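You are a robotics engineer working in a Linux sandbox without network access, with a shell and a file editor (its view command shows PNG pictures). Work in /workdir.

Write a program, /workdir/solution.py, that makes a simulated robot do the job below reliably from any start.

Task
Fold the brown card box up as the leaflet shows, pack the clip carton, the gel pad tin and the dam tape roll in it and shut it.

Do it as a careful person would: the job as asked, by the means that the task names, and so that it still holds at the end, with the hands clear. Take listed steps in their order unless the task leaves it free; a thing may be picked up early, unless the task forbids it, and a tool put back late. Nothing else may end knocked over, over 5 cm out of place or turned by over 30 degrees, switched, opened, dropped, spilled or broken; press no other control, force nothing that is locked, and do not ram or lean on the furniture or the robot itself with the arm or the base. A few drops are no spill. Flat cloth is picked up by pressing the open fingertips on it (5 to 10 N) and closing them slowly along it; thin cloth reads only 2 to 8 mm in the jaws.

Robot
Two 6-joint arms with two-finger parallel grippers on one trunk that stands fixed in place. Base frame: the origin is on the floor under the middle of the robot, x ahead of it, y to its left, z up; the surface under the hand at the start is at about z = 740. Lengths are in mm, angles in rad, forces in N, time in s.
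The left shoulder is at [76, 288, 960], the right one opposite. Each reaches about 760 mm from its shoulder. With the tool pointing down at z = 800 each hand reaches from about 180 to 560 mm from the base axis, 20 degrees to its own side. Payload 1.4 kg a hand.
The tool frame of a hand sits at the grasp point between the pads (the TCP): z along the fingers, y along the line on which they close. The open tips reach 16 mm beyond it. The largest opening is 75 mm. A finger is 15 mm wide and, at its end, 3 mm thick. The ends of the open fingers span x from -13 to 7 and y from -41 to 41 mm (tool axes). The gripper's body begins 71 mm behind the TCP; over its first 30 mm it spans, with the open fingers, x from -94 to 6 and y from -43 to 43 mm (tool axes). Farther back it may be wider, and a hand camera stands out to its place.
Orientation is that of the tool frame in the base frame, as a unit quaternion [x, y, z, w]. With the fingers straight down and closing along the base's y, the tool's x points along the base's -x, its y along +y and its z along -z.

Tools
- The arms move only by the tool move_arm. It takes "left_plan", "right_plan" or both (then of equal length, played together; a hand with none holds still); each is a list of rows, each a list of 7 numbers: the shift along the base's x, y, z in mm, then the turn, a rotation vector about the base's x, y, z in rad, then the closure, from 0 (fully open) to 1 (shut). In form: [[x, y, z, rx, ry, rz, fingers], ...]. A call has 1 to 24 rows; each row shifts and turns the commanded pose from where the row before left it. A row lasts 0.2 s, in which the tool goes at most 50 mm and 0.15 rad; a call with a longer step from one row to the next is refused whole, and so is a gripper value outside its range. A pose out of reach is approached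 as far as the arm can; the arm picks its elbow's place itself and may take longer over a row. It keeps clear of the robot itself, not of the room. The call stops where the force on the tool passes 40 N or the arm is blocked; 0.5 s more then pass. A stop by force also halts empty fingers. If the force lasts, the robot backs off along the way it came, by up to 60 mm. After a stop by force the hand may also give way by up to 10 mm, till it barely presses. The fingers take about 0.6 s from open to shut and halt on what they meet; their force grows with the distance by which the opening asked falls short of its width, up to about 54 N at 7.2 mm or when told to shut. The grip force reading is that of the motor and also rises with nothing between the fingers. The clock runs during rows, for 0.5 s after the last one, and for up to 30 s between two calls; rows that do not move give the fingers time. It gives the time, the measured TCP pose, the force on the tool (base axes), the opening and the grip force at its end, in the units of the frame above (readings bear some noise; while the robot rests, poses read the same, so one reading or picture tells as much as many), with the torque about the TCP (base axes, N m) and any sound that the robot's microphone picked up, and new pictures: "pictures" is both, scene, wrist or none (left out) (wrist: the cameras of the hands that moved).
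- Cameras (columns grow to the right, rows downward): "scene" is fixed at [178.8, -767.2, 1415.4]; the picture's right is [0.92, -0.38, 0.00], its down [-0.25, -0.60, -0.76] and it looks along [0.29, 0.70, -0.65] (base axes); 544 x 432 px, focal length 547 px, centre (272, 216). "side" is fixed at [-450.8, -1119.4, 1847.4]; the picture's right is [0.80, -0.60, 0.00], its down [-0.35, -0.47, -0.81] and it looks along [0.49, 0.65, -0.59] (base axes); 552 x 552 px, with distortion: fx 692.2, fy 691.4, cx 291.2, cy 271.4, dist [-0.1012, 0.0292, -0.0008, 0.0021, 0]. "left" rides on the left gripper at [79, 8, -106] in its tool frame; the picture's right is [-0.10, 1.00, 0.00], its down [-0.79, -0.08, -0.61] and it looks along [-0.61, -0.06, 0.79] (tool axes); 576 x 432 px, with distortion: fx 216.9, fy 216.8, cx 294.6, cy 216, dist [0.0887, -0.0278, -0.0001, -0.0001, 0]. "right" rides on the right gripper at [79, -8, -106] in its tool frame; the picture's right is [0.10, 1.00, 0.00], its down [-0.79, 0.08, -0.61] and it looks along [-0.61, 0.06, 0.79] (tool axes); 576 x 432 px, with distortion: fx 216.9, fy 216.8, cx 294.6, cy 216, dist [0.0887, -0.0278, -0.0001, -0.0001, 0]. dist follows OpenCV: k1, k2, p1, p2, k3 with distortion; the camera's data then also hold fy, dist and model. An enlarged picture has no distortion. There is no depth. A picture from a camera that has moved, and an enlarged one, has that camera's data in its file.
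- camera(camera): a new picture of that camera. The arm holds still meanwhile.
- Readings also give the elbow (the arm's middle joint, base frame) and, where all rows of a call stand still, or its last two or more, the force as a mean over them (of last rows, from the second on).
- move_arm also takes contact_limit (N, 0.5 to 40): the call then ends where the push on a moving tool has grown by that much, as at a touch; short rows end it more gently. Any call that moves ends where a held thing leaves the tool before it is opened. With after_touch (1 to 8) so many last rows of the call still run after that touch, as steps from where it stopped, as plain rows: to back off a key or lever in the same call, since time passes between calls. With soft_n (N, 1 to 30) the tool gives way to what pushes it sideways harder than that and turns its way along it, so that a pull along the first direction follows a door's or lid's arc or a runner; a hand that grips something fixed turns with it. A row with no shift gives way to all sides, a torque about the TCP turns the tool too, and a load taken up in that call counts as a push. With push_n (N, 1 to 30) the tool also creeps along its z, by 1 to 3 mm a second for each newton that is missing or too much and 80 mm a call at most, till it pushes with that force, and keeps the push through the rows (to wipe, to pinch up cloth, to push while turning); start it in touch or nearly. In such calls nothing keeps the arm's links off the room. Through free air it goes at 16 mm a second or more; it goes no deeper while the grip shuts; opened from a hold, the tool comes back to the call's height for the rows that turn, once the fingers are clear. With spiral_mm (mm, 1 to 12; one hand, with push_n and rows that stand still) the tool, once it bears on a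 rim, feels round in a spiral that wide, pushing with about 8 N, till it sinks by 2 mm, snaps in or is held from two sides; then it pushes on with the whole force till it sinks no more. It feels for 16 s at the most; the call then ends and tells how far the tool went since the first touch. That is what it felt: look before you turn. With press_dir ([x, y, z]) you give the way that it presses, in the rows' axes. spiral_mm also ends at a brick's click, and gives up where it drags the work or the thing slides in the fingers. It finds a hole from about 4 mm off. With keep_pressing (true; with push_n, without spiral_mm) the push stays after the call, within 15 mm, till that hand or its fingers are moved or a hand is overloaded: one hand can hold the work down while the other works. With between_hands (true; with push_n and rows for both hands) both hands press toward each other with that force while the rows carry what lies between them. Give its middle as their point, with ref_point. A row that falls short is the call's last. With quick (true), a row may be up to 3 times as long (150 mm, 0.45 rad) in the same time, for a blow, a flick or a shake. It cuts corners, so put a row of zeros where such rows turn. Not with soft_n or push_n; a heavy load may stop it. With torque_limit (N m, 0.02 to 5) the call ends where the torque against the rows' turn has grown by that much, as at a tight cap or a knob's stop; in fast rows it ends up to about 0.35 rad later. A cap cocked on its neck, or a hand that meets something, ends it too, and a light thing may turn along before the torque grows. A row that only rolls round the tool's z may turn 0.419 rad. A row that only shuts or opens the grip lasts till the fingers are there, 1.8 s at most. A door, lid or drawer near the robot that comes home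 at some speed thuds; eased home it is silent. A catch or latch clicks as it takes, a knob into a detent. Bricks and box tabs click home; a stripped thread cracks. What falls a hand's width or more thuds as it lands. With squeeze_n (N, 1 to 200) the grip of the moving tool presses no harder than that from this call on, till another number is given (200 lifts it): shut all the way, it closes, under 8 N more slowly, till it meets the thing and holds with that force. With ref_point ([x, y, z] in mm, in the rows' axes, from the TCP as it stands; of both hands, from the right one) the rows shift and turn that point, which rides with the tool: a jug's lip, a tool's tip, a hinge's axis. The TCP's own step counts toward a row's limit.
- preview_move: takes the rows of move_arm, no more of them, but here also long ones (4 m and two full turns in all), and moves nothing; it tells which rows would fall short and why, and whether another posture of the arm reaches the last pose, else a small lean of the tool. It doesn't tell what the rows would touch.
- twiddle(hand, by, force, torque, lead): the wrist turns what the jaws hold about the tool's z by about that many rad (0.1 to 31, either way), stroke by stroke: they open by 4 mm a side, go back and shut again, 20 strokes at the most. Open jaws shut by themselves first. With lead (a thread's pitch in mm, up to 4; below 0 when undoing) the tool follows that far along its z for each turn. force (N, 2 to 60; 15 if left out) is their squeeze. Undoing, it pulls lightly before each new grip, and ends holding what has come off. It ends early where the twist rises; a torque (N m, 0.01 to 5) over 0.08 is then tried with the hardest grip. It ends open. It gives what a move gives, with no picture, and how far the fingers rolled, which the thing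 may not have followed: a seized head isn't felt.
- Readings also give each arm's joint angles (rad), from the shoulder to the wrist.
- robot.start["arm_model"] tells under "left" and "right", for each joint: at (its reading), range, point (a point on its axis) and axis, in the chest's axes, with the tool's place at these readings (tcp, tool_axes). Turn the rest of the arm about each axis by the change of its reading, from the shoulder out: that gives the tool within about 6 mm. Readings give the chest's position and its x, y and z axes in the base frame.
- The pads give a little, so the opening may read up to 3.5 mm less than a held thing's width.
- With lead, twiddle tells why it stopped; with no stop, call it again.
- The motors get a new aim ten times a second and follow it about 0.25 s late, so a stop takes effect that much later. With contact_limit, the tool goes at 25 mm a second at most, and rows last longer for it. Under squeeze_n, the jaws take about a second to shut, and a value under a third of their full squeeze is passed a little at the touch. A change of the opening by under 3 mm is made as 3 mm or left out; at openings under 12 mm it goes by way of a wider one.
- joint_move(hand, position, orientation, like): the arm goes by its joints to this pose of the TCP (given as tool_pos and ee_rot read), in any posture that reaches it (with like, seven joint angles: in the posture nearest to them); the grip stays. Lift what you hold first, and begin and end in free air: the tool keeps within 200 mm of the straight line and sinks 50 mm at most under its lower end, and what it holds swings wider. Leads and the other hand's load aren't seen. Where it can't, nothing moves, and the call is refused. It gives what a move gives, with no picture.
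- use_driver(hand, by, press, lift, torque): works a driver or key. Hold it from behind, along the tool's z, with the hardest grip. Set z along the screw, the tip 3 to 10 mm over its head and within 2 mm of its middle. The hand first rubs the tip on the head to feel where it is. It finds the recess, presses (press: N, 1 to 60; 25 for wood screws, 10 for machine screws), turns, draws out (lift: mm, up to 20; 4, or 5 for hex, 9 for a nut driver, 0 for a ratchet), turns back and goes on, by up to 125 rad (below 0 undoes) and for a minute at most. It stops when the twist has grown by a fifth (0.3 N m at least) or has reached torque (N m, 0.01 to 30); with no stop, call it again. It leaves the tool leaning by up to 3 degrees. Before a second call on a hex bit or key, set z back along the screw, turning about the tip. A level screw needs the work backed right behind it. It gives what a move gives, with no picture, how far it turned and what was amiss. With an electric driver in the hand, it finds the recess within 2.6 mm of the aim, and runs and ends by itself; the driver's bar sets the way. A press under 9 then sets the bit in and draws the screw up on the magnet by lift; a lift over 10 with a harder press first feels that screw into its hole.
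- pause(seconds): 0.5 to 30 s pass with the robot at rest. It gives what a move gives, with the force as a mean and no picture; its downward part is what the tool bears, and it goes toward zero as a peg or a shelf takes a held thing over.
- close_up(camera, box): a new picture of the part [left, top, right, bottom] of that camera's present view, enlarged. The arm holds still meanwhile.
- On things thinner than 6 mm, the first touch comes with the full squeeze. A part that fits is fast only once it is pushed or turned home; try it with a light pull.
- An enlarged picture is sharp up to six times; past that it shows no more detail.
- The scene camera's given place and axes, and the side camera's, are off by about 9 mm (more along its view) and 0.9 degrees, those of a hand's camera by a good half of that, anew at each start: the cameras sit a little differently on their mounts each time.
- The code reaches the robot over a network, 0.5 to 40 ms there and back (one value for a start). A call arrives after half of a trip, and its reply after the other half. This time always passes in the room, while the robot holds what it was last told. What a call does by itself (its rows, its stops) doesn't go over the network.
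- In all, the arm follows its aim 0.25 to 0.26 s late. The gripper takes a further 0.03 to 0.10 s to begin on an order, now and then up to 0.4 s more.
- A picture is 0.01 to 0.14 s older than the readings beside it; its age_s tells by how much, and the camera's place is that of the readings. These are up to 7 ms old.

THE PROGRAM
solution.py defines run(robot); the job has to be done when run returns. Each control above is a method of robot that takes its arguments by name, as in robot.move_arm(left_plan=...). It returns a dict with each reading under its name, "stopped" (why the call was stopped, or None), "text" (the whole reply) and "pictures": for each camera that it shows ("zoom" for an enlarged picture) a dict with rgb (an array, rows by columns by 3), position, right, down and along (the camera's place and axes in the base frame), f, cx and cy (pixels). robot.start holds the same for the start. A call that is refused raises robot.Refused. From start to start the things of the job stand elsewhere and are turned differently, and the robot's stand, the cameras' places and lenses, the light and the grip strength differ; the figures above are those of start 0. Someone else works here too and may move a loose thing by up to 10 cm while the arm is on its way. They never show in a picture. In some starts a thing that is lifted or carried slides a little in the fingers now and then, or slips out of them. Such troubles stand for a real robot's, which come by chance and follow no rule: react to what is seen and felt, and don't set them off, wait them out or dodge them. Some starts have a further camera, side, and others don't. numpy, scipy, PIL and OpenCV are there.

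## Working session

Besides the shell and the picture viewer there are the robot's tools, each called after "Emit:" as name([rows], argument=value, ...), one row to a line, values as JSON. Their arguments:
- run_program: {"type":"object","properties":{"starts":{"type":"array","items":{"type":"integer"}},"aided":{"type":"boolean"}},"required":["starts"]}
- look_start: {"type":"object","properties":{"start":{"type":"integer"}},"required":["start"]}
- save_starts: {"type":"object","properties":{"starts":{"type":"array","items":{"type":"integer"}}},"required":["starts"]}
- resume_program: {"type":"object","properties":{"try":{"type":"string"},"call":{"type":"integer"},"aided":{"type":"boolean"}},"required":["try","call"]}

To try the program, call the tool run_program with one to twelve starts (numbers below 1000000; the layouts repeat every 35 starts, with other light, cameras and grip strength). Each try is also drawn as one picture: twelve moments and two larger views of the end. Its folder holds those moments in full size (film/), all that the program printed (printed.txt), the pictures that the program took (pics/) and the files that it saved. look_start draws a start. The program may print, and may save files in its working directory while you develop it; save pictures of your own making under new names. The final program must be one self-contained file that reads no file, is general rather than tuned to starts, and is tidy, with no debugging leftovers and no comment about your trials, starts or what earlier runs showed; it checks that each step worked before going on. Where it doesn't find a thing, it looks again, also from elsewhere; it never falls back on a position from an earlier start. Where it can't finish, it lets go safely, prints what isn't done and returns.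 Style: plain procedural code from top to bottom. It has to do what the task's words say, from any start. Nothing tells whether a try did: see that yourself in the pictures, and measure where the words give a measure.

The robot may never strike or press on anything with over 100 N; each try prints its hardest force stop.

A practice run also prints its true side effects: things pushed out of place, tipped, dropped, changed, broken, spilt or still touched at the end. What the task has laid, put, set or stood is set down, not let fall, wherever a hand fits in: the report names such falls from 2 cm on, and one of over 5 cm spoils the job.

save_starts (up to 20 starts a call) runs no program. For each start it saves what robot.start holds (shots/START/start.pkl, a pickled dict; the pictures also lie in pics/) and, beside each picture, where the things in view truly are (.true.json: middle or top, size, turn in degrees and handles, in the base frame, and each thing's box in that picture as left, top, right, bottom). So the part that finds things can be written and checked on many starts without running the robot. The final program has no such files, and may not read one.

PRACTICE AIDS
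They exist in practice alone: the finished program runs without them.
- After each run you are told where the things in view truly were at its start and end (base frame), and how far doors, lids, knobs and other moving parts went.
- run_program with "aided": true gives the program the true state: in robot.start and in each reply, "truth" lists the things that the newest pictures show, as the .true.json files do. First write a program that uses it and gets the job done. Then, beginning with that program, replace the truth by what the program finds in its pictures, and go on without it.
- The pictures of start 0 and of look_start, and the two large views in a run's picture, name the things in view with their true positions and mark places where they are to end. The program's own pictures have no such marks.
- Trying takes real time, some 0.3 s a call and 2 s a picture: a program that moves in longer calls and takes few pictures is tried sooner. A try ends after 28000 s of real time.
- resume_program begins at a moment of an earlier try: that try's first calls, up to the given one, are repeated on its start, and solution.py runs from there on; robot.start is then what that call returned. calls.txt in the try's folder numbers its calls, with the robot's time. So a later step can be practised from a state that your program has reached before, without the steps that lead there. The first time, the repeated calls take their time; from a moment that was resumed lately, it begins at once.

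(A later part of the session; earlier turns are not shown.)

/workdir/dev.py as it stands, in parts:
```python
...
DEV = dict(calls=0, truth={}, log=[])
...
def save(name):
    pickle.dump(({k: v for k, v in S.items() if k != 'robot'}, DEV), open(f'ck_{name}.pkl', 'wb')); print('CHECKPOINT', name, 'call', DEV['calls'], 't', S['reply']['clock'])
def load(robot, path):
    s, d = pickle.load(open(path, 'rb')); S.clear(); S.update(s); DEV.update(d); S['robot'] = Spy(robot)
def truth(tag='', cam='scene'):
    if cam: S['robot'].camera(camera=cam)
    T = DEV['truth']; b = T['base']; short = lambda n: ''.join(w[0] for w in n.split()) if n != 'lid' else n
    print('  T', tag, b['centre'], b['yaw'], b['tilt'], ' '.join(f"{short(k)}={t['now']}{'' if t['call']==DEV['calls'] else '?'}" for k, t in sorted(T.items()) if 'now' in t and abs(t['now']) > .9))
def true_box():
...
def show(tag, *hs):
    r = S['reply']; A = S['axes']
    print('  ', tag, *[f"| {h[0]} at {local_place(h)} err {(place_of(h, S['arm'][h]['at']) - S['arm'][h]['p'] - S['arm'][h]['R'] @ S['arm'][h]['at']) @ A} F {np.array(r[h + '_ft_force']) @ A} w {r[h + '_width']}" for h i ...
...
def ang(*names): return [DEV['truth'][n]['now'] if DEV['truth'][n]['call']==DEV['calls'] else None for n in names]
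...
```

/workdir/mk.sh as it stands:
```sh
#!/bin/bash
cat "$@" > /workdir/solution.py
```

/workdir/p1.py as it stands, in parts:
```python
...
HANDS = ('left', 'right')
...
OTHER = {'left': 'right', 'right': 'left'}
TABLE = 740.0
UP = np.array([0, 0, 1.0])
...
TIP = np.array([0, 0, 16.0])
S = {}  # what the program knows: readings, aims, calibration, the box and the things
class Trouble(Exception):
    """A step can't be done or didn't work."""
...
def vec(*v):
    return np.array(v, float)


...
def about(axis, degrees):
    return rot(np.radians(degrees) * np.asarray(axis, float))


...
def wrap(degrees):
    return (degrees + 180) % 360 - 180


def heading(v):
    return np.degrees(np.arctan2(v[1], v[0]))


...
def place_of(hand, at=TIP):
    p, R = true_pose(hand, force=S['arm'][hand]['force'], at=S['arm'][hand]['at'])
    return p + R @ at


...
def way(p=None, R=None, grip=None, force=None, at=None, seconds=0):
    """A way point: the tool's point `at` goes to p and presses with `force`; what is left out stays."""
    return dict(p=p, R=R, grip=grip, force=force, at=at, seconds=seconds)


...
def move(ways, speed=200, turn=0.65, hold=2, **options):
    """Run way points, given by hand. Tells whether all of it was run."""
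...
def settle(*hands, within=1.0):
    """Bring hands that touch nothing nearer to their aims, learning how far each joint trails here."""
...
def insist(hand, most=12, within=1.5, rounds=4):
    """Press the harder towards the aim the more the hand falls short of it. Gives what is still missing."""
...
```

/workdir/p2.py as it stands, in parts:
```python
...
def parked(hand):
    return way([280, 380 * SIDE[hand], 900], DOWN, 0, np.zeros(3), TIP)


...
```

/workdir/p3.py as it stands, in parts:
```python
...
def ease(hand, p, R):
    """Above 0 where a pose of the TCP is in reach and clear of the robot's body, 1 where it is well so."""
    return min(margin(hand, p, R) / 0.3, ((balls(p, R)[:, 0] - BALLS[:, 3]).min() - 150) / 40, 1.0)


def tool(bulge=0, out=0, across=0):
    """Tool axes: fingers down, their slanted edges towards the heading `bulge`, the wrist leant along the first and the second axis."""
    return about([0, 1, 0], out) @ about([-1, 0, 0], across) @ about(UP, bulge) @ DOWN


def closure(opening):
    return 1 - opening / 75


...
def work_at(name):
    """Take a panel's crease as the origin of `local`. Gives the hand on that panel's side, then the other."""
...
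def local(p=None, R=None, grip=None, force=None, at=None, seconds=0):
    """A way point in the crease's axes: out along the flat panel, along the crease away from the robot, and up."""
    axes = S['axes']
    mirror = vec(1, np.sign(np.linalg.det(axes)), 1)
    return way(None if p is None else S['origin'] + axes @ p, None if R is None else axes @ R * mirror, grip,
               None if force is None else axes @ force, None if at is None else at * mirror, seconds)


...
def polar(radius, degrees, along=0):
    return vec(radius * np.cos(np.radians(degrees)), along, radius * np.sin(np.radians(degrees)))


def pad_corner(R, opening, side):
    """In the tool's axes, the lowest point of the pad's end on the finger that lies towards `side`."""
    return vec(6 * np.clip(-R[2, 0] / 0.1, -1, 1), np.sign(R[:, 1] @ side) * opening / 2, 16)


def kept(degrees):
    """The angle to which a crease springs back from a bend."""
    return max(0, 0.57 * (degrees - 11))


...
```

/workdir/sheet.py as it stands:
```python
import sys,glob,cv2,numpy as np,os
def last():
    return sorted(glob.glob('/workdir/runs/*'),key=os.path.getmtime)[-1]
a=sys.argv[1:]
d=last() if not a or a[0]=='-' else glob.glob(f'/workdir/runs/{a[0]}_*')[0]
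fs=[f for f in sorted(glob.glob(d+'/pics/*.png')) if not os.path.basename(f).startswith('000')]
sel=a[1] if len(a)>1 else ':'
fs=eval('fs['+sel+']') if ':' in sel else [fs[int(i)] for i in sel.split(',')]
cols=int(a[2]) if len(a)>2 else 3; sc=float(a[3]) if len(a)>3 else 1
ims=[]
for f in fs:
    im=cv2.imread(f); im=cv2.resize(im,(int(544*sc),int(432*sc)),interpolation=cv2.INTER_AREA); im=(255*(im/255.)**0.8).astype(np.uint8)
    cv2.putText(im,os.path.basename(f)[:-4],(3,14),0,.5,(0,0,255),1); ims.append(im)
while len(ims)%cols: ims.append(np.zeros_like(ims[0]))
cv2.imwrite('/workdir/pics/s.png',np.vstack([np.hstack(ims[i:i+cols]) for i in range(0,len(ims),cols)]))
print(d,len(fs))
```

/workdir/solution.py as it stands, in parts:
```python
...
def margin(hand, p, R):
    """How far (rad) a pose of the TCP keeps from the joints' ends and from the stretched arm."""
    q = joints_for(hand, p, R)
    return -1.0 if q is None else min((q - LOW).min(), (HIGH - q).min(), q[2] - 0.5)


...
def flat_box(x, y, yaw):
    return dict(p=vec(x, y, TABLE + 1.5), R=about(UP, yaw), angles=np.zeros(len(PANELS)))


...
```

Emit:
resume_program(try="035_start12", call=28, aided=true)

```text
start 12: the program ran to its end; ended at 385 s after 60 calls; force stops 0; side effects: kit box is still touched; kit box right side is still touched; picture: runs/037_start12/film.png
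truly, at the start (base frame, mm): brown card box middle [316.0, -39.0, 741.0], turned -86.0 degrees; clip carton middle [433.0, -305.0, 750.0], turned 31.0 degrees; brown card box inside top [318.0, -39.0, 743.0], turned -86.0 degrees; gel pad tin middle [323.0, -341.0, 749.0], turned -97.0 degrees; dam tape roll middle [405.0, 160.0, 749.0], turned -166.0 degrees; brown card box left side middle [308.0, 72.0, 741.0], turned to 0.0 degrees (shut 90.0, open 0.0); brown card box left front ear middle [214.0, 65.0, 741.0], turned to -0.0 degrees (shut 90.0, open 0.0); brown card box front wall middle [223.0, -46.0, 741.0], turned to -0.0 degrees (shut 90.0, open 0.0); brown card box wall top middle [195.0, -48.0, 741.0], turned to -0.0 degrees (shut 90.0, open 0.0); brown card box inner wall middle [168.0, -50.0, 741.0], turned to -0.0 degrees (shut 90.0, open 0.0); brown card box left back ear middle [401.0, 78.0, 741.0], turned to 0.0 degrees (shut 90.0, open 0.0); brown card box back wall middle [410.0, -33.0, 741.0], turned to -0.0 degrees (shut 90.0, open 0.0); brown card box right side middle [324.0, -150.0, 741.0], turned to 0.0 degrees (shut 90.0, open 0.0); brown card box right front ear middle [229.0, -157.0, 741.0], turned to -0.0 degrees (shut 90.0, open 0.0); brown card box left lid wing middle [494.0, 74.0, 741.0], turned to 0.0 degrees (shut 90.0, open 0.0); brown card box right back ear middle [417.0, -143.0, 741.0], turned to 0.0 degrees (shut 90.0, open 0.0)
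truly, at the end (base frame, mm): brown card box middle [317.0, -42.0, 741.0], turned -86.0 degrees; clip carton middle [433.0, -305.0, 750.0], turned 31.0 degrees; brown card box inside top [319.0, -42.0, 743.0], turned -86.0 degrees; gel pad tin middle [323.0, -341.0, 749.0], turned -97.0 degrees; dam tape roll middle [405.0, 160.0, 749.0], turned -166.0 degrees; brown card box right side middle [325.0, -147.0, 758.0], turned to 41.1 degrees (shut 90.0, open 0.0); brown card box right back ear middle [418.0, -140.0, 757.0], turned to -1.0 degrees (shut 90.0, open 0.0); brown card box left side middle [309.0, 69.0, 742.0], turned to 0.3 degrees (shut 90.0, open 0.0); brown card box back wall middle [410.0, -35.0, 741.0], turned to 0.1 degrees (shut 90.0, open 0.0); brown card box left back ear middle [402.0, 75.0, 742.0], turned to 0.3 degrees (shut 90.0, open 0.0); brown card box right front ear middle [230.0, -154.0, 757.0], turned to -1.0 degrees (shut 90.0, open 0.0); brown card box front wall middle [223.0, -49.0, 742.0], turned to 0.1 degrees (shut 90.0, open 0.0); brown card box left front ear middle [214.0, 62.0, 742.0], turned to 0.1 degrees (shut 90.0, open 0.0); brown card box wall top middle [196.0, -51.0, 742.0], turned to -0.1 degrees (shut 90.0, open 0.0); brown card box right lid wing middle [509.0, -129.0, 742.0], turned to 0.0 degrees (shut 90.0, open 0.0); brown card box lid middle [499.0, -29.0, 742.0], turned to -0.1 degrees (shut 90.0, open 0.0)
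truly, parts that move: brown card box left side turns from 90 (shut) to 0 (open) degrees: 0 at the start, 0 to 0.3 on the way, 0.3 at the end; brown card box left front ear turns from 90 (shut) to 0 (open) degrees: -0 at the start, -0 to 0.2 on the way, 0.1 at the end; brown card box front wall turns from 90 (shut) to 0 (open) degrees: -0 at the start, -0 to 0.3 on the way, 0.1 at the end; brown card box wall top turns from 90 (shut) to 0 (open) degrees: -0 at the start, -0.1 to -0 on the way, -0.1 at the end; brown card box inner wall turns from 90 (shut) to 0 (open) degrees: -0 at the start, -0 to -0 on the way, -0 at the end; brown card box left back ear turns from 90 (shut) to 0 (open) degrees: 0 at the start, 0 to 0.3 on the way, 0.3 at the end; brown card box back wall turns from 90 (shut) to 0 (open) degrees: -0 at the start, -0 to 0.1 on the way, 0.1 at the end; brown card box right side turns from 90 (shut) to 0 (open) degrees: 0 at the start, 0 to 65.5 on the way, 41.1 at the end
   at | r at [-34.2  27.   29.3] err [-13.6  -3.   -0.2] F [ 1.6 -3.9  2. ] w 0.0 gap 68
  T  [316.0, -40.0, 741.0] -86.0 0 rbe=-1.3 rfe=-1.3 rs=65.4
  T held [316.0, -40.0, 741.0] -86.0 0 rbe=-1.3 rfe=-1.3 rs=65.4
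  T free [316.0, -40.0, 741.0] -86.0 0 rbe=-1.3 rfe=-1.3 rs=40.0
   at | r at [-37.9  26.8  27.8] err [-17.2  -3.2  -1.7] F [ 2.2 -5.1  1.9] w 0.0 gap 65
  T  [316.0, -40.0, 741.0] -86.0 0 rbe=-1.3 rfe=-1.3 rs=49.5
   ins | r at [-21.8  28.   24.6] err [-1.1 -2.  -4.9] F [ 0.9 -2.9 -0.6] w 0.0 gap 72
  T held [316.0, -40.0, 741.0] -86.0 0 rbe=-1.3 rfe=-1.3 rs=49.5
  T free [316.0, -40.0, 741.0] -86.0 0 rbe=-1.3 rfe=-1.3 rs=42.1
   at | r at [-36.9  28.6  26.5] err [-16.2  -1.4  -3. ] F [ 2.2 -4.5  2.1] w 0.0 gap 66
  T  [316.0, -40.0, 741.0] -86.0 0 rbe=-1.3 rfe=-1.3 rs=49.5
   ins | r at [-22.3  30.2  23.2] err [-1.6  0.2 -6.3] F [-0.7 -1.7 -1.5] w 0.0 gap 73
  T held [316.0, -40.0, 741.0] -86.0 0 rbe=-1.3 rfe=-1.3 rs=49.5
  T free [316.0, -40.0, 741.0] -86.0 0 rbe=-1.3 rfe=-1.3 rs=42.4
   at | r at [-35.6  28.7  26.1] err [-14.9  -1.3  -3.4] F [ 2.6 -5.   1.5] w 0.0 gap 67
  T  [316.0, -40.0, 741.0] -86.0 0 rbe=-1.3 rfe=-1.3 rs=49.5
   ins | r at [-21.2  28.4  25. ] err [-0.6 -1.6 -4.5] F [ 0.7 -2.9  0. ] w 0.0 gap 74
  T held [317.0, -41.0, 741.0] -86.0 0 rbe=-1.3 rfe=-1.2 rs=49.5
  T free [317.0, -41.0, 741.0] -86.0 0 rbe=-1.3 rfe=-1.2 rs=42.3
   at | r at [-36.3  27.6  27.7] err [-15.6  -2.4  -1.8] F [ 1.9 -5.3  0.8] w 0.0 gap 66
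  T  [317.0, -41.0, 741.0] -86.0 0 rbe=-1.2 rfe=-1.2 rs=49.5
   ins | r at [-24.6  31.3  25.5] err [-4.   1.3 -3.9] F [ 1.1 -2.2 -1.6] w 0.0 gap 72
  T held [317.0, -41.0, 741.0] -86.0 0 rbe=-1.2 rfe=-1.2 rs=49.5
  T free [317.0, -41.0, 741.0] -86.0 0 rbe=-1.2 rfe=-1.2 rs=43.4
   at | r at [-36.1  29.3  27.2] err [-15.5  -0.7  -2.2] F [ 2.  -4.9  1.5] w 0.0 gap 66
  T  [317.0, -41.0, 741.0] -86.0 0 rbe=-1.2 rfe=-1.2 rs=49.5
   ins | r at [-22.7  28.7  24.8] err [-2.1 -1.3 -4.7] F [-0.3 -2.8 -0.7] w 0.0 gap 72
  T held [317.0, -42.0, 741.0] -86.0 0 rbe=-1.0 rfe=-1.0 rs=49.6
  T free [317.0, -42.0, 741.0] -86.0 0 rbe=-1.0 rfe=-1.0 rs=41.1
```

```bash
cd /workdir; python sheet.py 037 0:6 3 0.8; cat runs/037_start12/calls.txt | sed -n 27,40p; cp pics/s.png pics/s1.png; python sheet.py 036 0:6 3 0.8
```

```text
/workdir/runs/037_start12 6
27 101.4 s move_arm
28 103.3 s move_arm
29 105.0 s move_arm
30 107.6 s move_arm
31 107.6 s camera
32 107.7 s camera
33 109.8 s move_arm
34 109.8 s camera
35 112.4 s move_arm
36 112.4 s camera
37 113.5 s move_arm
38 114.7 s move_arm
39 115.8 s move_arm
40 116.9 s move_arm
/workdir/runs/036_start12 6
```

View /workdir/pics/s1.png

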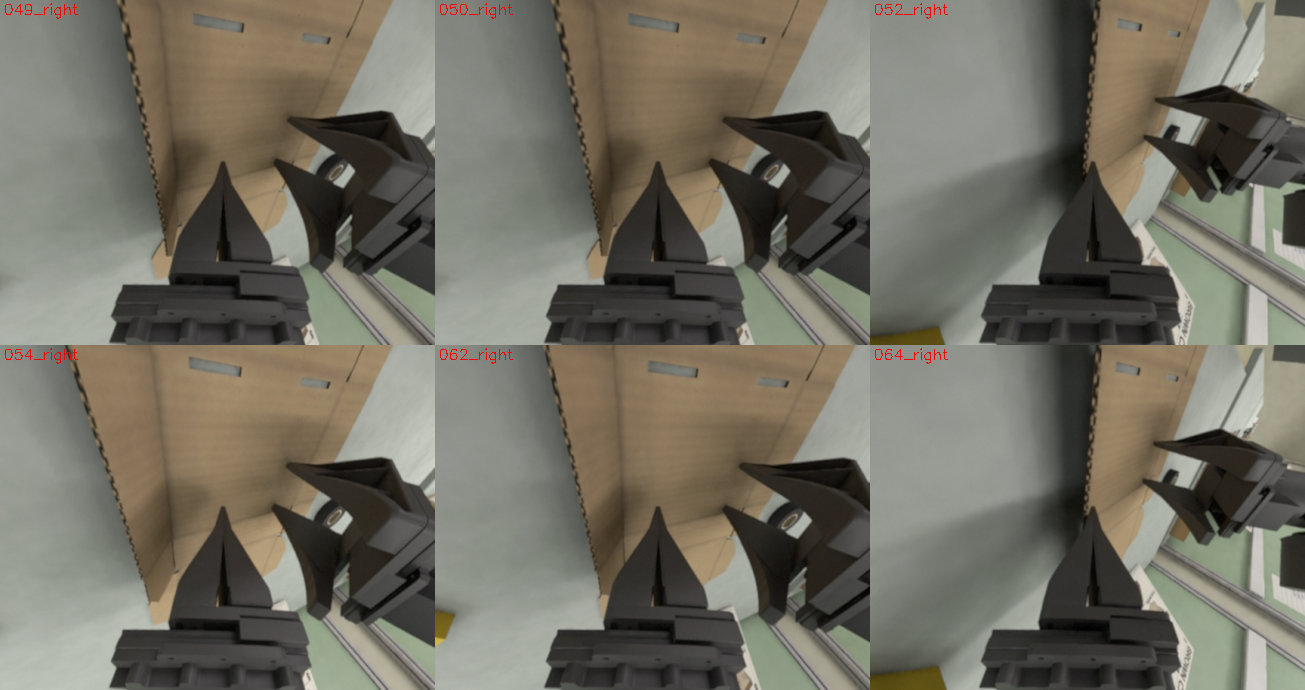

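View /workdir/pics/s.png

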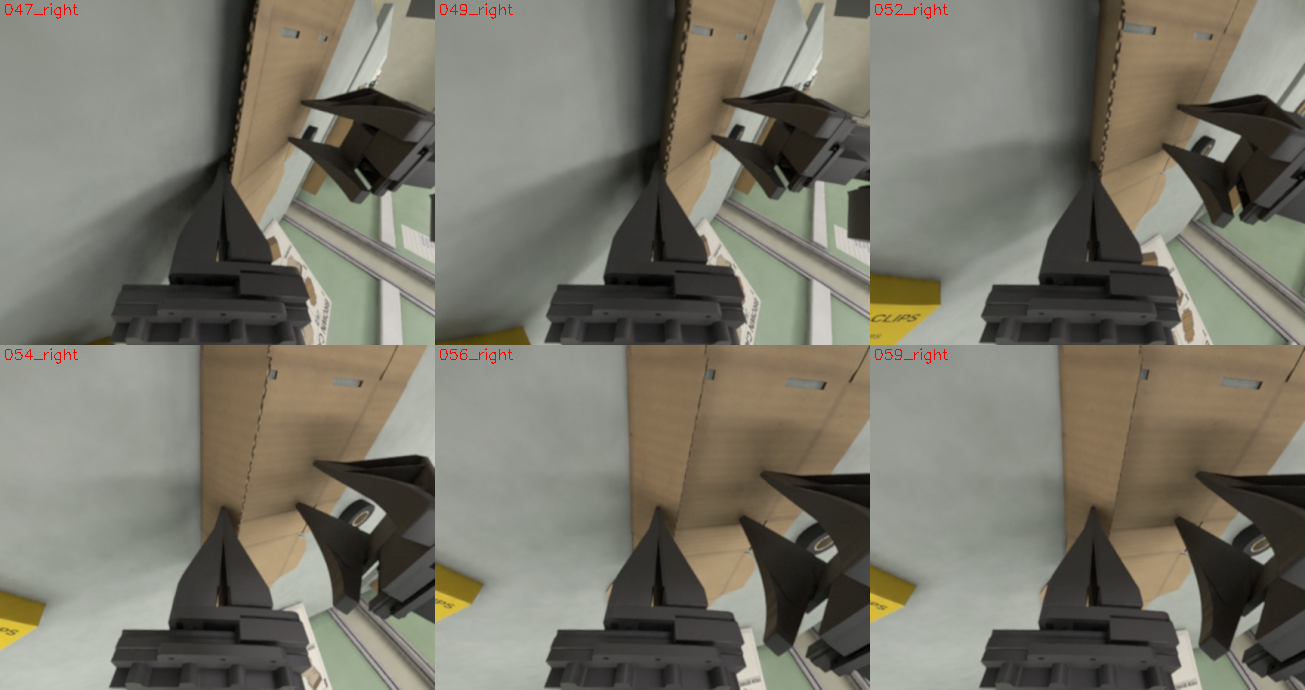

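```bash
cd /workdir; cat > x4.py <<'E'
def run(robot):
    load(robot,'/workdir/runs/035_start12/ck_pried.pkl')
    F,H=work_at('right side'); v=30
    rr=lambda t: np.interp(t,[30,110],[38,29])
    def push(t,f): return local(polar(rr(t),t-7,v),tool(90,np.interp(t,[50,160],[50,15])),force=polar(f,t+90))
    move({F:local(polar(38,9,v))},speed=40)
    t0=15; rest=20
    for wait in (0,5,10,30,60,120):
        move({F:[push(t,3*min(1,max(0,t-rest)/40)) for t in np.linspace(t0,134,8)[1:]]},speed=40,hold=3); show(f'at',F); truth(cam=F)
        if wait: insist(F); show('ins',F); truth(cam=F)
        while wait>0: S['robot'].pause(seconds=min(wait,30)); wait-=30
        truth('held',cam=F)
        t0=55
        move({F:[push(t,0) for t in np.linspace(134,t0,6)[1:]]},speed=60); truth('free',cam=F)
        rest=ang('right side')[0]
E
./mk.sh p1.py p2.py p3.py p4.py dev.py x4.py; python dry.py
```

```text
dry ok
```

Emit:
resume_program(try="035_start12", call=28, aided=true)

```text
start 12: the program ran to its end; ended at 378 s after 58 calls; force stops 0; side effects: kit box is still touched; picture: runs/038_start12/film.png
truly, at the start (base frame, mm): brown card box middle [316.0, -39.0, 741.0], turned -86.0 degrees; clip carton middle [433.0, -305.0, 750.0], turned 31.0 degrees; brown card box inside top [318.0, -39.0, 743.0], turned -86.0 degrees; gel pad tin middle [323.0, -341.0, 749.0], turned -97.0 degrees; dam tape roll middle [405.0, 160.0, 749.0], turned -166.0 degrees; brown card box left side middle [308.0, 72.0, 741.0], turned to 0.0 degrees (shut 90.0, open 0.0); brown card box left front ear middle [214.0, 65.0, 741.0], turned to -0.0 degrees (shut 90.0, open 0.0); brown card box front wall middle [223.0, -46.0, 741.0], turned to -0.0 degrees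 (shut 90.0, open 0.0); brown card box wall top middle [195.0, -48.0, 741.0], turned to -0.0 degrees (shut 90.0, open 0.0); brown card box inner wall middle [168.0, -50.0, 741.0], turned to -0.0 degrees (shut 90.0, open 0.0); brown card box left back ear middle [401.0, 78.0, 741.0], turned to 0.0 degrees (shut 90.0, open 0.0); brown card box back wall middle [410.0, -33.0, 741.0], turned to -0.0 degrees (shut 90.0, open 0.0); brown card box right side middle [324.0, -150.0, 741.0], turned to 0.0 degrees (shut 90.0, open 0.0); brown card box right front ear middle [229.0, -157.0, 741.0], turned to -0.0 degrees (shut 90.0, open 0.0); brown card box left lid wing middle [494.0, 74.0, 741.0], turned to 0.0 degrees (shut 90.0, open 0.0); brown card box right back ear middle [417.0, -143.0, 741.0], turned to 0.0 degrees (shut 90.0, open 0.0)
truly, at the end (base frame, mm): brown card box middle [318.0, -41.0, 741.0], turned -85.0 degrees; clip carton middle [433.0, -305.0, 750.0], turned 31.0 degrees; brown card box inside top [319.0, -41.0, 743.0], turned -85.0 degrees; gel pad tin middle [323.0, -341.0, 749.0], turned -97.0 degrees; dam tape roll middle [405.0, 160.0, 749.0], turned -166.0 degrees; brown card box right side middle [325.0, -132.0, 766.0], turned to 79.8 degrees (shut 90.0, open 0.0); brown card box left side middle [309.0, 70.0, 742.0], turned to 0.3 degrees (shut 90.0, open 0.0); brown card box right back ear middle [418.0, -124.0, 765.0], turned to -0.8 degrees (shut 90.0, open 0.0); brown card box back wall middle [411.0, -33.0, 741.0], turned to 0.2 degrees (shut 90.0, open 0.0); brown card box left back ear middle [402.0, 77.0, 742.0], turned to 0.3 degrees (shut 90.0, open 0.0); brown card box right front ear middle [230.0, -140.0, 766.0], turned to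 -0.9 degrees (shut 90.0, open 0.0); brown card box front wall middle [224.0, -49.0, 742.0], turned to 0.1 degrees (shut 90.0, open 0.0); brown card box left front ear middle [214.0, 62.0, 742.0], turned to 0.1 degrees (shut 90.0, open 0.0); brown card box wall top middle [196.0, -51.0, 742.0], turned to -0.1 degrees (shut 90.0, open 0.0); brown card box lid middle [499.0, -26.0, 742.0], turned to -0.1 degrees (shut 90.0, open 0.0); brown card box right lid wing middle [510.0, -126.0, 742.0], turned to 0.0 degrees (shut 90.0, open 0.0)
truly, parts that move: brown card box left side turns from 90 (shut) to 0 (open) degrees: 0 at the start, 0 to 0.3 on the way, 0.3 at the end; brown card box left front ear turns from 90 (shut) to 0 (open) degrees: -0 at the start, -0 to 0.2 on the way, 0.1 at the end; brown card box front wall turns from 90 (shut) to 0 (open) degrees: -0 at the start, -0 to 0.3 on the way, 0.1 at the end; brown card box wall top turns from 90 (shut) to 0 (open) degrees: -0 at the start, -0.1 to -0 on the way, -0.1 at the end; brown card box inner wall turns from 90 (shut) to 0 (open) degrees: -0 at the start, -0 to -0 on the way, -0 at the end; brown card box left back ear turns from 90 (shut) to 0 (open) degrees: 0 at the start, 0 to 0.3 on the way, 0.3 at the end; brown card box back wall turns from 90 (shut) to 0 (open) degrees: -0 at the start, -0 to 0.2 on the way, 0.2 at the end; brown card box right side turns from 90 (shut) to 0 (open) degrees: 0 at the start, 0 to 134.8 on the way, 79.8 at the end
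   at | r at [-18.3  27.7  23.4] err [-0.9 -2.3  0.3] F [ 4.  -4.5  3.8] w 0.0 gap 78
  T  [316.0, -40.0, 741.0] -86.0 0 rs=131.8
  T held [316.0, -40.0, 741.0] -86.0 0 rs=131.8
  T free [316.0, -40.0, 741.0] -86.0 0 rs=68.1
   at | r at [-20.2  27.4  23.1] err [-2.8 -2.6 -0.1] F [ 4.2 -3.7  3.7] w 0.0 gap 77
  T  [316.0, -40.0, 741.0] -86.0 0 rs=134.6
   ins | r at [-17.5  29.3  22. ] err [-0.1 -0.7 -1.2] F [ 3.3 -6.4  2.7] w 0.0 gap 78
  T  [316.0, -40.0, 741.0] -86.0 0 rs=133.1
  T held [316.0, -40.0, 741.0] -86.0 0 rs=132.5
  T free [316.0, -40.0, 741.0] -86.0 0 rs=77.6
   at | r at [-20.4  28.4  23.6] err [-2.9 -1.6  0.4] F [ 3.9 -5.8  3.4] w 0.0 gap 77
  T  [316.0, -40.0, 741.0] -86.0 0 rs=134.5
   ins | r at [-18.5  29.6  22.8] err [-1.  -0.4 -0.3] F [ 2.5 -3.8  3.7] w 0.0 gap 77
  T  [316.0, -40.0, 741.0] -86.0 0 rs=133.2
  T held [317.0, -40.0, 741.0] -86.0 0 rs=133.0
  T free [317.0, -40.0, 741.0] -86.0 0 rs=78.9
   at | r at [-19.7  27.7  22.9] err [-2.2 -2.3 -0.2] F [ 3.5 -3.7  3.5] w 0.0 gap 78
  T  [317.0, -40.0, 741.0] -86.0 0 rbe=-1.0 rfe=-1.0 rs=134.8
   ins | r at [-16.6  30.5  21.8] err [ 0.9  0.5 -1.4] F [ 3.1 -5.1  3. ] w 0.0 gap 78
  T  [317.0, -40.0, 741.0] -86.0 0 rbe=-1.0 rfe=-1.0 rs=132.8
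  T held [317.0, -40.0, 741.0] -86.0 0 rbe=-1.0 rfe=-1.0 rs=132.3
  T free [317.0, -40.0, 741.0] -86.0 0 rbe=-1.0 rfe=-1.0 rs=79.7
   at | r at [-19.4  29.6  23.5] err [-1.9 -0.4  0.3] F [ 4.1 -5.4  3. ] w 0.0 gap 78
  T  [317.0, -40.0, 741.0] -86.0 0 rbe=-1.0 rfe=-1.0 rs=133.5
   ins | r at [-18.   29.9  23.2] err [-0.5 -0.1  0. ] F [ 2.6 -4.3  3.4] w 0.0 gap 78
  T  [317.0, -40.0, 741.0] -86.0 0 rbe=-1.0 rfe=-1.0 rs=132.5
  T held [317.0, -41.0, 741.0] -86.0 0 rs=133.0
  T free [317.0, -41.0, 741.0] -86.0 0 rs=79.7
   at | r at [-19.9  27.7  23.8] err [-2.4 -2.3  0.6] F [ 3.6 -5.5  3.3] w 0.0 gap 77
  T  [317.0, -41.0, 741.0] -86.0 0 rs=134.1
   ins | r at [-18.1  29.   22.3] err [-0.6 -1.  -0.8] F [ 2.1 -4.1  3. ] w 0.0 gap 77
  T  [317.0, -41.0, 741.0] -86.0 0 rs=133.6
  T held [318.0, -41.0, 741.0] -85.0 0 rs=134.4
  T free [318.0, -41.0, 741.0] -85.0 0 rs=79.8
```

```bash
cd /workdir; python - <<'E'
s=open('p3.py').read()
i=s.index('def kept(')
s=s[:i].rstrip()+'\n'
open('p3.py','w').write(s)
d=open('dev.py').read()
d+='''def look(*a, **k):
    S['robot'].camera(camera='scene'); b = true_box(); b['p'] = b['p'] + DEV.get('off', vec(2, 0, 0)); S['box'] = b
'''
open('dev.py','w').write(d)
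E
cat > p4.py <<'E'


# ---------------------------------------------------------------- folding

def pry_up(hand, width, along):
    """Raise a flat panel's edge: one fingertip bears just inside the crease, the other nips the edge and rolls over it."""
    R, opening, inward = tool(90, 4), width + 13, vec(-1, 0, 0)
    move({hand: [local([-7.5, along, 80], R, closure(opening), np.zeros(3), pad_corner(R, opening, inward)), local([-7.5, along, 9])]})
    settle(hand)
    move({hand: [local([-7.5, along, 1.5]), local(force=-20 * UP)]}, speed=30)
    move({hand: local(grip=1)}, hold=6, squeeze_n=12)
    move({hand: local([-7.5, along, 1.5], tool(90, -42), at=pad_corner(R, S['reply'][hand + '_width'], inward))}, turn=0.4, hold=12)
    move({hand: local([-7.5, along, 1.5], tool(90, -24))}, turn=0.4)
    move({hand: local([-7.5, along, 1.5], grip=closure(70), at=pad_corner(R, 70, inward), force=-3 * UP, seconds=0.8)}, squeeze_n=200)
    move({hand: [local(force=np.zeros(3)), local([-7.5, along, 80])]})


def hold_down(hand, place, lean=30):
    """Press the card onto the table with both fingertips."""
    move({hand: [local(place + 100 * UP, tool(0, -lean), closure(40), np.zeros(3), TIP), local(place + 12 * UP)]})
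    move({hand: [local(place + 4 * UP), local(force=-18 * UP)]}, speed=40)


def lift_off(hand):
    move({hand: [way(force=np.zeros(3)), way(place_of(hand) + 100 * UP, at=TIP)]})


def push_over(hand, holder, place, width, along, degrees, seconds):
    """Get a fingertip under a raised panel and bend it so far, while the other hand holds the card down."""
    def pushing(angle, force):
        radius = width * np.interp(angle, [30, 110], [0.77, 0.6])
        return local(polar(radius, angle - 7, along), tool(90, np.interp(angle, [50, 160], [50, 15])), force=polar(force, angle + 90))

    move({hand: [local([width + 20, along, 80], tool(90, 50), 1, np.zeros(3), TIP), local([width + 10, along, 8])]})
    hold_down(holder, place)
    move({hand: [pushing(a, np.interp(a, [20, 60], [0, 3])) for a in np.linspace(17, degrees, 9)]}, speed=40)
    show('pushed', hand); truth(cam=hand)
    insist(hand)
    show('insisted', hand); truth(cam=hand)
    S['robot'].pause(seconds=seconds)
    truth(cam=hand)
    move({hand: [pushing(a, 0) for a in np.linspace(degrees, 0.6 * degrees - 15, 5)] + [local([width + 10, along, 90])]}, speed=60)
    lift_off(holder)


def fold_side(name):
    hand, holder = work_at(name)
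    move({holder: parked(holder)})
    pry_up(hand, 49.5, 25)
    truth('pried', cam=hand)
    push_over(hand, holder, vec(-125, 25, 0), 49.5, 25, 146, 8)


def fold_ear(hand, far):
    """With open fingers, sweep an ear round its crease, and squeeze it towards its side wall."""
    def finger(out, outside, opening, height=22):
        at = vec(-6, 0, 16) - np.sign(R[1, 1]) * far * vec(0, opening / 2, 0)
        return local([out - 3.4, far * (86.5 + outside), height], R, closure(opening), at=at)

    R = tool(180, 25, -10 * far)
    move({hand: [finger(28, 32, 14, 90), finger(28, 32, 14)]})
    truth('beside', cam=hand)
    move({hand: [finger(30, 0, 14), finger(24, -24, 40), finger(2, -36, 60)]}, speed=50)
    show('mid', hand); truth('mid', cam=hand)
    move({hand: [finger(-28, -34, 52), finger(-28, -28, 30, 22)]}, speed=50, hold=4)
    show('in', hand); truth('in', cam=hand)
    S['robot'].pause(seconds=7)
    move({hand: [finger(-24, -36, 56), finger(16, -36, 56), finger(16, -36, 56, 90)]}, speed=80)
    truth('free', cam=hand)


def shift_box(x, y, yaw):
    """Take the box by a side wall and slide it towards a place, as far as one hold allows."""
    box, middle = S['box'], vec(0, 56, 0)
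    first, turn = box['p'] + box['R'] @ middle, wrap(yaw - heading(box['R'][:, 0]))
    shift = vec(x, y, TABLE + 1.5) + about(UP, yaw) @ middle - first

    def pose(point, R, part):
        turned = about(UP, turn * part) @ box['R']
        return first + shift * part + turned @ (point - middle), turned @ R

    holds = [(h, vec(u, v, 26), tool(bulge, 0, lean)) for h in HANDS for u in (-88, 88) for v in (-30, 0, 30) for bulge in (90, -90) for lean in (-20, 0, 20)]
    for share in (1, 0.7, 0.5, 0.3):
        scores = [min(ease(h, p - R @ TIP, R) for p, R in (pose(point, R, part) for part in np.linspace(0, share, 5))) - abs(point[1]) / 1000
                  for h, point, R in holds]
        if max(scores) > 0.5:
            break
    else:
        raise Trouble('the box is out of reach')
    hand, point, R = holds[np.argmax(scores)]
    print('hold', hand, point, share, max(scores))
    p, start = pose(point, R, 0)
    move({OTHER[hand]: parked(OTHER[hand])})
    move({hand: [way(p - 70 * start[:, 2], start, closure(36), np.zeros(3), TIP), way(p)]})
    move({hand: way(grip=1)}, hold=6, squeeze_n=25)
    move({hand: [way(*pose(point, R, part)) for part in np.linspace(0, share, 7)[1:]]}, speed=100, turn=0.5)
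    settle(hand)
    p, end = pose(point, R, share)
    move({hand: [way(grip=closure(30), seconds=0.6), way(p - 70 * end[:, 2])]}, squeeze_n=200)
    S['box'] = dict(box, p=pose(np.zeros(3), R, share)[0], R=about(UP, turn * share) @ box['R'])
E
cat > x4.py <<'E'
def run(robot):
    load(robot,'/workdir/runs/023_start12/ck_cal.pkl')
    fold_side('right side'); look()
    fold_side('left side'); look(); truth('sides'); save('sides')
    shift_box(370,-50,0); print(S['box']['p']); move({h:parked(h) for h in HANDS}); look(); truth('moved'); save('pose2')
E
./mk.sh p1.py p2.py p3.py p4.py dev.py x4.py; python dry.py
```

```text
dry ok!! line 739 ['l m=-0.28 x=229'] gap=245 [array([337.,  54., 776.])]
   the left hand does not reach [337.  56. 775.]
!! line 740 ['l m=-0.10 x=233'] gap=254 [array([336.,  64., 770.])]
   the left hand does not reach [337.  57. 775.]
!! line 742 ['l m=0.08 x=232'] gap=277 [array([336.,  67., 850.])]
```

```bash
cd /workdir; cat > t15.py <<'E'
import pickle
exec(open('solution.py').read())
s,d=pickle.load(open('runs/023_start12/ck_cal.pkl','rb')); S.update(s); print(S['cal'])
S['cal']={h:np.zeros(17) for h in HANDS}
for roll in (35,42):
 for y in (-40,-80,-120,-160):
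  print('roll',roll,'y',y)
  for ac in (0,-10,-20):
    row=[]
    for x in (320,350,380,410,440,470,500):
        S['box']=flat_box(x,y+86.5,-90); h,_=work_at('right side')
        ms=[]
        for R in (tool(90,4,ac),tool(90,-roll,ac)):
            w=local([-7.5,0,1.5],R,at=pad_corner(R,46,[-1,0,0])); p=w['p']-w['R']@w['at']; ms.append(margin(h,p,w['R']))
        row.append(f'{min(ms):5.2f}')
    print('  across',ac,*row)
E
python t15.py
```

```text
{'left': array([-0. ,  0. ,  0. , -0.1,  0. , -0. , -4.3,  1.6,  1.5, -0. , -0. , -1.5,  2.8, -6.9, -0. , -0. , -0. ]), 'right': array([-0. ,  0. ,  0. ,  0. ,  0. ,  0.1,  4.3, -1.6, -0.6, -0. , -0. ,  5.7, -1.6,  5.2, -0. , -0. ,  0. ])}
roll 35 y -40
  across 0  0.07 -0.03 -1.00 -1.00 -1.00 -1.00 -1.00
  across -10  0.24  0.19  0.10 -1.00 -1.00 -1.00 -1.00
  across -20  0.42  0.40  0.37  0.31  0.19 -1.00 -1.00
roll 35 y -80
  across 0  0.24  0.17  0.07 -0.12 -1.00 -1.00 -1.00
  across -10  0.40  0.36  0.30  0.22  0.08 -1.00 -1.00
  across -20  0.57  0.56  0.54  0.51  0.45  0.33 -0.12
roll 35 y -120
  across 0  0.37  0.31  0.24  0.14 -0.04 -1.00 -1.00
  across -10  0.54  0.50  0.46  0.40  0.32  0.17 -1.00
  across -20  0.67  0.71  0.70  0.67  0.63  0.57  0.40
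roll 35 y -160
  across 0  0.49  0.44  0.38  0.30  0.19 -0.05 -1.00
  across -10  0.67  0.64  0.60  0.55  0.48  0.39  0.15
  across -20  0.59  0.70  0.83  0.82  0.79  0.74  0.65
roll 42 y -40
  across 0 -0.17 -1.00 -1.00 -1.00 -1.00 -1.00 -1.00
  across -10  0.03 -0.06 -1.00 -1.00 -1.00 -1.00 -1.00
  across -20  0.22  0.19  0.13  0.04 -1.00 -1.00 -1.00
roll 42 y -80
  across 0  0.05 -0.03 -0.20 -1.00 -1.00 -1.00 -1.00
  across -10  0.22  0.17  0.10 -0.03 -1.00 -1.00 -1.00
  across -20  0.39  0.38  0.35  0.31  0.24 -0.08 -1.00
roll 42 y -120
  across 0  0.21  0.15  0.06 -0.08 -1.00 -1.00 -1.00
  across -10  0.37  0.34  0.29  0.22  0.11 -1.00 -1.00
  across -20  0.55  0.54  0.53  0.50  0.46  0.39  0.13
roll 42 y -160
  across 0  0.35  0.29  0.23  0.13 -0.01 -1.00 -1.00
  across -10  0.52  0.49  0.45  0.40  0.32  0.21 -1.00
  across -20  0.59  0.70  0.70  0.68  0.64  0.59  0.49
```

```bash
cd /workdir; python - <<'E'
s=open('p4.py').read()
s=s.replace("R, opening, inward = tool(90, 4), width + 13","R, opening, inward = tool(90, 4, -18), width + 13").replace("tool(90, -42)","tool(90, -38, -18)").replace("tool(90, -24)","tool(90, -22, -18)")
open('p4.py','w').write(s)
E
./mk.sh p1.py p2.py p3.py p4.py dev.py x4.py; python dry.py
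```

```text
dry ok
```

Emit:
resume_program(try="023_start12", call=15, aided=true)

```text
start 12: the program ran to its end; ended at 216 s after 65 calls; force stops 0; side effects: none; picture: runs/039_start12/film.png
truly, at the start (base frame, mm): brown card box middle [316.0, -39.0, 741.0], turned -86.0 degrees; clip carton middle [433.0, -305.0, 750.0], turned 31.0 degrees; brown card box inside top [318.0, -39.0, 743.0], turned -86.0 degrees; gel pad tin middle [323.0, -341.0, 749.0], turned -97.0 degrees; dam tape roll middle [405.0, 160.0, 749.0], turned -166.0 degrees; brown card box left side middle [308.0, 72.0, 741.0], turned to 0.0 degrees (shut 90.0, open 0.0); brown card box left front ear middle [214.0, 65.0, 741.0], turned to -0.0 degrees (shut 90.0, open 0.0); brown card box front wall middle [223.0, -46.0, 741.0], turned to -0.0 degrees (shut 90.0, open 0.0); brown card box wall top middle [195.0, -48.0, 741.0], turned to -0.0 degrees (shut 90.0, open 0.0); brown card box inner wall middle [168.0, -50.0, 741.0], turned to -0.0 degrees (shut 90.0, open 0.0); brown card box left back ear middle [401.0, 78.0, 741.0], turned to 0.0 degrees (shut 90.0, open 0.0); brown card box back wall middle [410.0, -33.0, 741.0], turned to -0.0 degrees (shut 90.0, open 0.0); brown card box right side middle [324.0, -150.0, 741.0], turned to 0.0 degrees (shut 90.0, open 0.0); brown card box right front ear middle [229.0, -157.0, 741.0], turned to -0.0 degrees (shut 90.0, open 0.0); brown card box left lid wing middle [494.0, 74.0, 741.0], turned to 0.0 degrees (shut 90.0, open 0.0); brown card box right back ear middle [417.0, -143.0, 741.0], turned to 0.0 degrees (shut 90.0, open 0.0)
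truly, at the end (base frame, mm): brown card box middle [368.0, -48.0, 742.0], turned 0.0 degrees; clip carton middle [433.0, -305.0, 750.0], turned 31.0 degrees; brown card box inside top [368.0, -46.0, 743.0], turned 0.0 degrees; gel pad tin middle [323.0, -341.0, 749.0], turned -97.0 degrees; dam tape roll middle [273.0, 234.0, 749.0], turned 85.0 degrees; brown card box lid flap middle [367.0, 218.0, 741.0], turned to -0.0 degrees (shut 90.0, open 0.0); brown card box inner wall middle [369.0, -197.0, 742.0], turned to -0.0 degrees (shut 90.0, open 0.0); brown card box left front ear middle [279.0, -143.0, 766.0], turned to -0.5 degrees (shut 90.0, open 0.0); brown card box wall top middle [369.0, -170.0, 742.0], turned to -0.0 degrees (shut 90.0, open 0.0); brown card box left lid wing middle [267.0, 137.0, 742.0], turned to 0.2 degrees (shut 90.0, open 0.0); brown card box front wall middle [369.0, -142.0, 742.0], turned to 0.5 degrees (shut 90.0, open 0.0); brown card box lid middle [367.0, 134.0, 741.0], turned to 0.2 degrees (shut 90.0, open 0.0); brown card box right front ear middle [459.0, -142.0, 766.0], turned to -0.8 degrees (shut 90.0, open 0.0); brown card box right lid wing middle [468.0, 138.0, 742.0], turned to 0.1 degrees (shut 90.0, open 0.0); brown card box left side middle [279.0, -48.0, 766.0], turned to 82.0 degrees (shut 90.0, open 0.0); brown card box left back ear middle [278.0, 45.0, 766.0], turned to -0.6 degrees (shut 90.0, open 0.0)
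truly, parts that move: brown card box left side turns from 90 (shut) to 0 (open) degrees: 0 at the start, 0 to 138.7 on the way, 82 at the end; brown card box left front ear turns from 90 (shut) to 0 (open) degrees: -0 at the start, -8.6 to 0.1 on the way, -0.5 at the end; brown card box front wall turns from 90 (shut) to 0 (open) degrees: -0 at the start, -0 to 0.5 on the way, 0.5 at the end; brown card box wall top turns from 90 (shut) to 0 (open) degrees: -0 at the start, -0 to -0 on the way, -0 at the end; brown card box inner wall turns from 90 (shut) to 0 (open) degrees: -0 at the start, -0 to -0 on the way, -0 at the end; brown card box left back ear turns from 90 (shut) to 0 (open) degrees: 0 at the start, -8.5 to 0.3 on the way, -0.6 at the end; brown card box back wall turns from 90 (shut) to 0 (open) degrees: -0 at the start, -0.5 to 0.2 on the way, -0.2 at the end; brown card box right side turns from 90 (shut) to 0 (open) degrees: 0 at the start, 0 to 138.2 on the way, 82.1 at the end
  T pried [317.0, -39.0, 742.0] -86.0 0 rs=16.0
   pushed | r at [-19.1  21.2  20.8] err [ 3.3 -3.8  1.4] F [ 5.  -4.8  4.2] w 0.0 gap 65
  T  [317.0, -39.0, 741.0] -86.0 0 rs=134.4
   insisted | r at [-20.4  23.6  20.1] err [ 2.  -1.4  0.6] F [ 8.2 -6.8  5.6] w 0.0 gap 64
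  T  [317.0, -39.0, 741.0] -86.0 0 rbe=-5.2 rfe=-5.2 rs=137.3
  T  [317.0, -38.0, 741.0] -86.0 0 rbe=-7.6 rfe=-7.6 rs=138.2
  T pried [318.0, -38.0, 741.0] -86.0 0 ls=16.1 rs=81.8
   pushed | l at [-19.   25.1  22. ] err [3.4 0.1 2.5] F [ 6.5 -4.6  6.7] w 0.0 gap 63
  T  [318.0, -38.0, 741.0] -86.0 0 lbe=-1.6 lfe=-1.6 ls=135.2 rs=81.8
   insisted | l at [-20.5  24.8  21.4] err [ 1.9 -0.2  1.9] F [ 7.2 -0.5  7.2] w 0.0 gap 61
  T  [318.0, -38.0, 741.0] -86.0 0 lbe=-6.3 lfe=-6.3 ls=137.6 rs=81.8
  T  [318.0, -38.0, 741.0] -86.0 0 lbe=-8.5 lfe=-8.6 ls=138.7 rs=81.8
  T sides [318.0, -38.0, 741.0] -86.0 0 ls=82.3 rs=81.8
CHECKPOINT sides call 71 t 194.2
hold right [88.  0. 26.] 1 1.0
[370.  -50.  741.5]
  T moved [368.0, -48.0, 742.0] 0.0 0 ls=82.0 rs=82.1?
CHECKPOINT pose2 call 80 t 216.3
```

```bash
cd /workdir; cat > x4.py <<'E'
def run(robot):
    load(robot,'/workdir/runs/039_start12/ck_pose2.pkl')
    for wall in ('back wall','front wall'):
        F,H=work_at(wall)
        move({F:parked(F)})
        hold_down(H,vec(-95,0,0))
        for far in (-1,1): fold_ear(F,far)
        if wall=='back wall': lift_off(H)
    truth('ears'); save('ears')
E
./mk.sh p1.py p2.py p3.py p4.py dev.py x4.py; python dry.py
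```

```text
dry ok!! line 792 ['l m=1.03 x=251'] gap=4 [array([300.,   3., 778.])]
!! line 792 ['l m=1.07 x=355'] gap=4 [array([441.,   3., 778.])]
!! line 792 ['r m=0.83 x=252'] gap=4 [array([300., -99., 778.])]
!! line 792 ['r m=0.92 x=355'] gap=4 [array([441., -98., 778.])]
```

```bash
cd /workdir; sed -i 's/hold_down(H,vec(-95,0,0))/hold_down(H,vec(-95,0,0),40)/' x4.py; ./mk.sh p1.py p2.py p3.py p4.py dev.py x4.py; python dry.py
```

```text
dry ok
```

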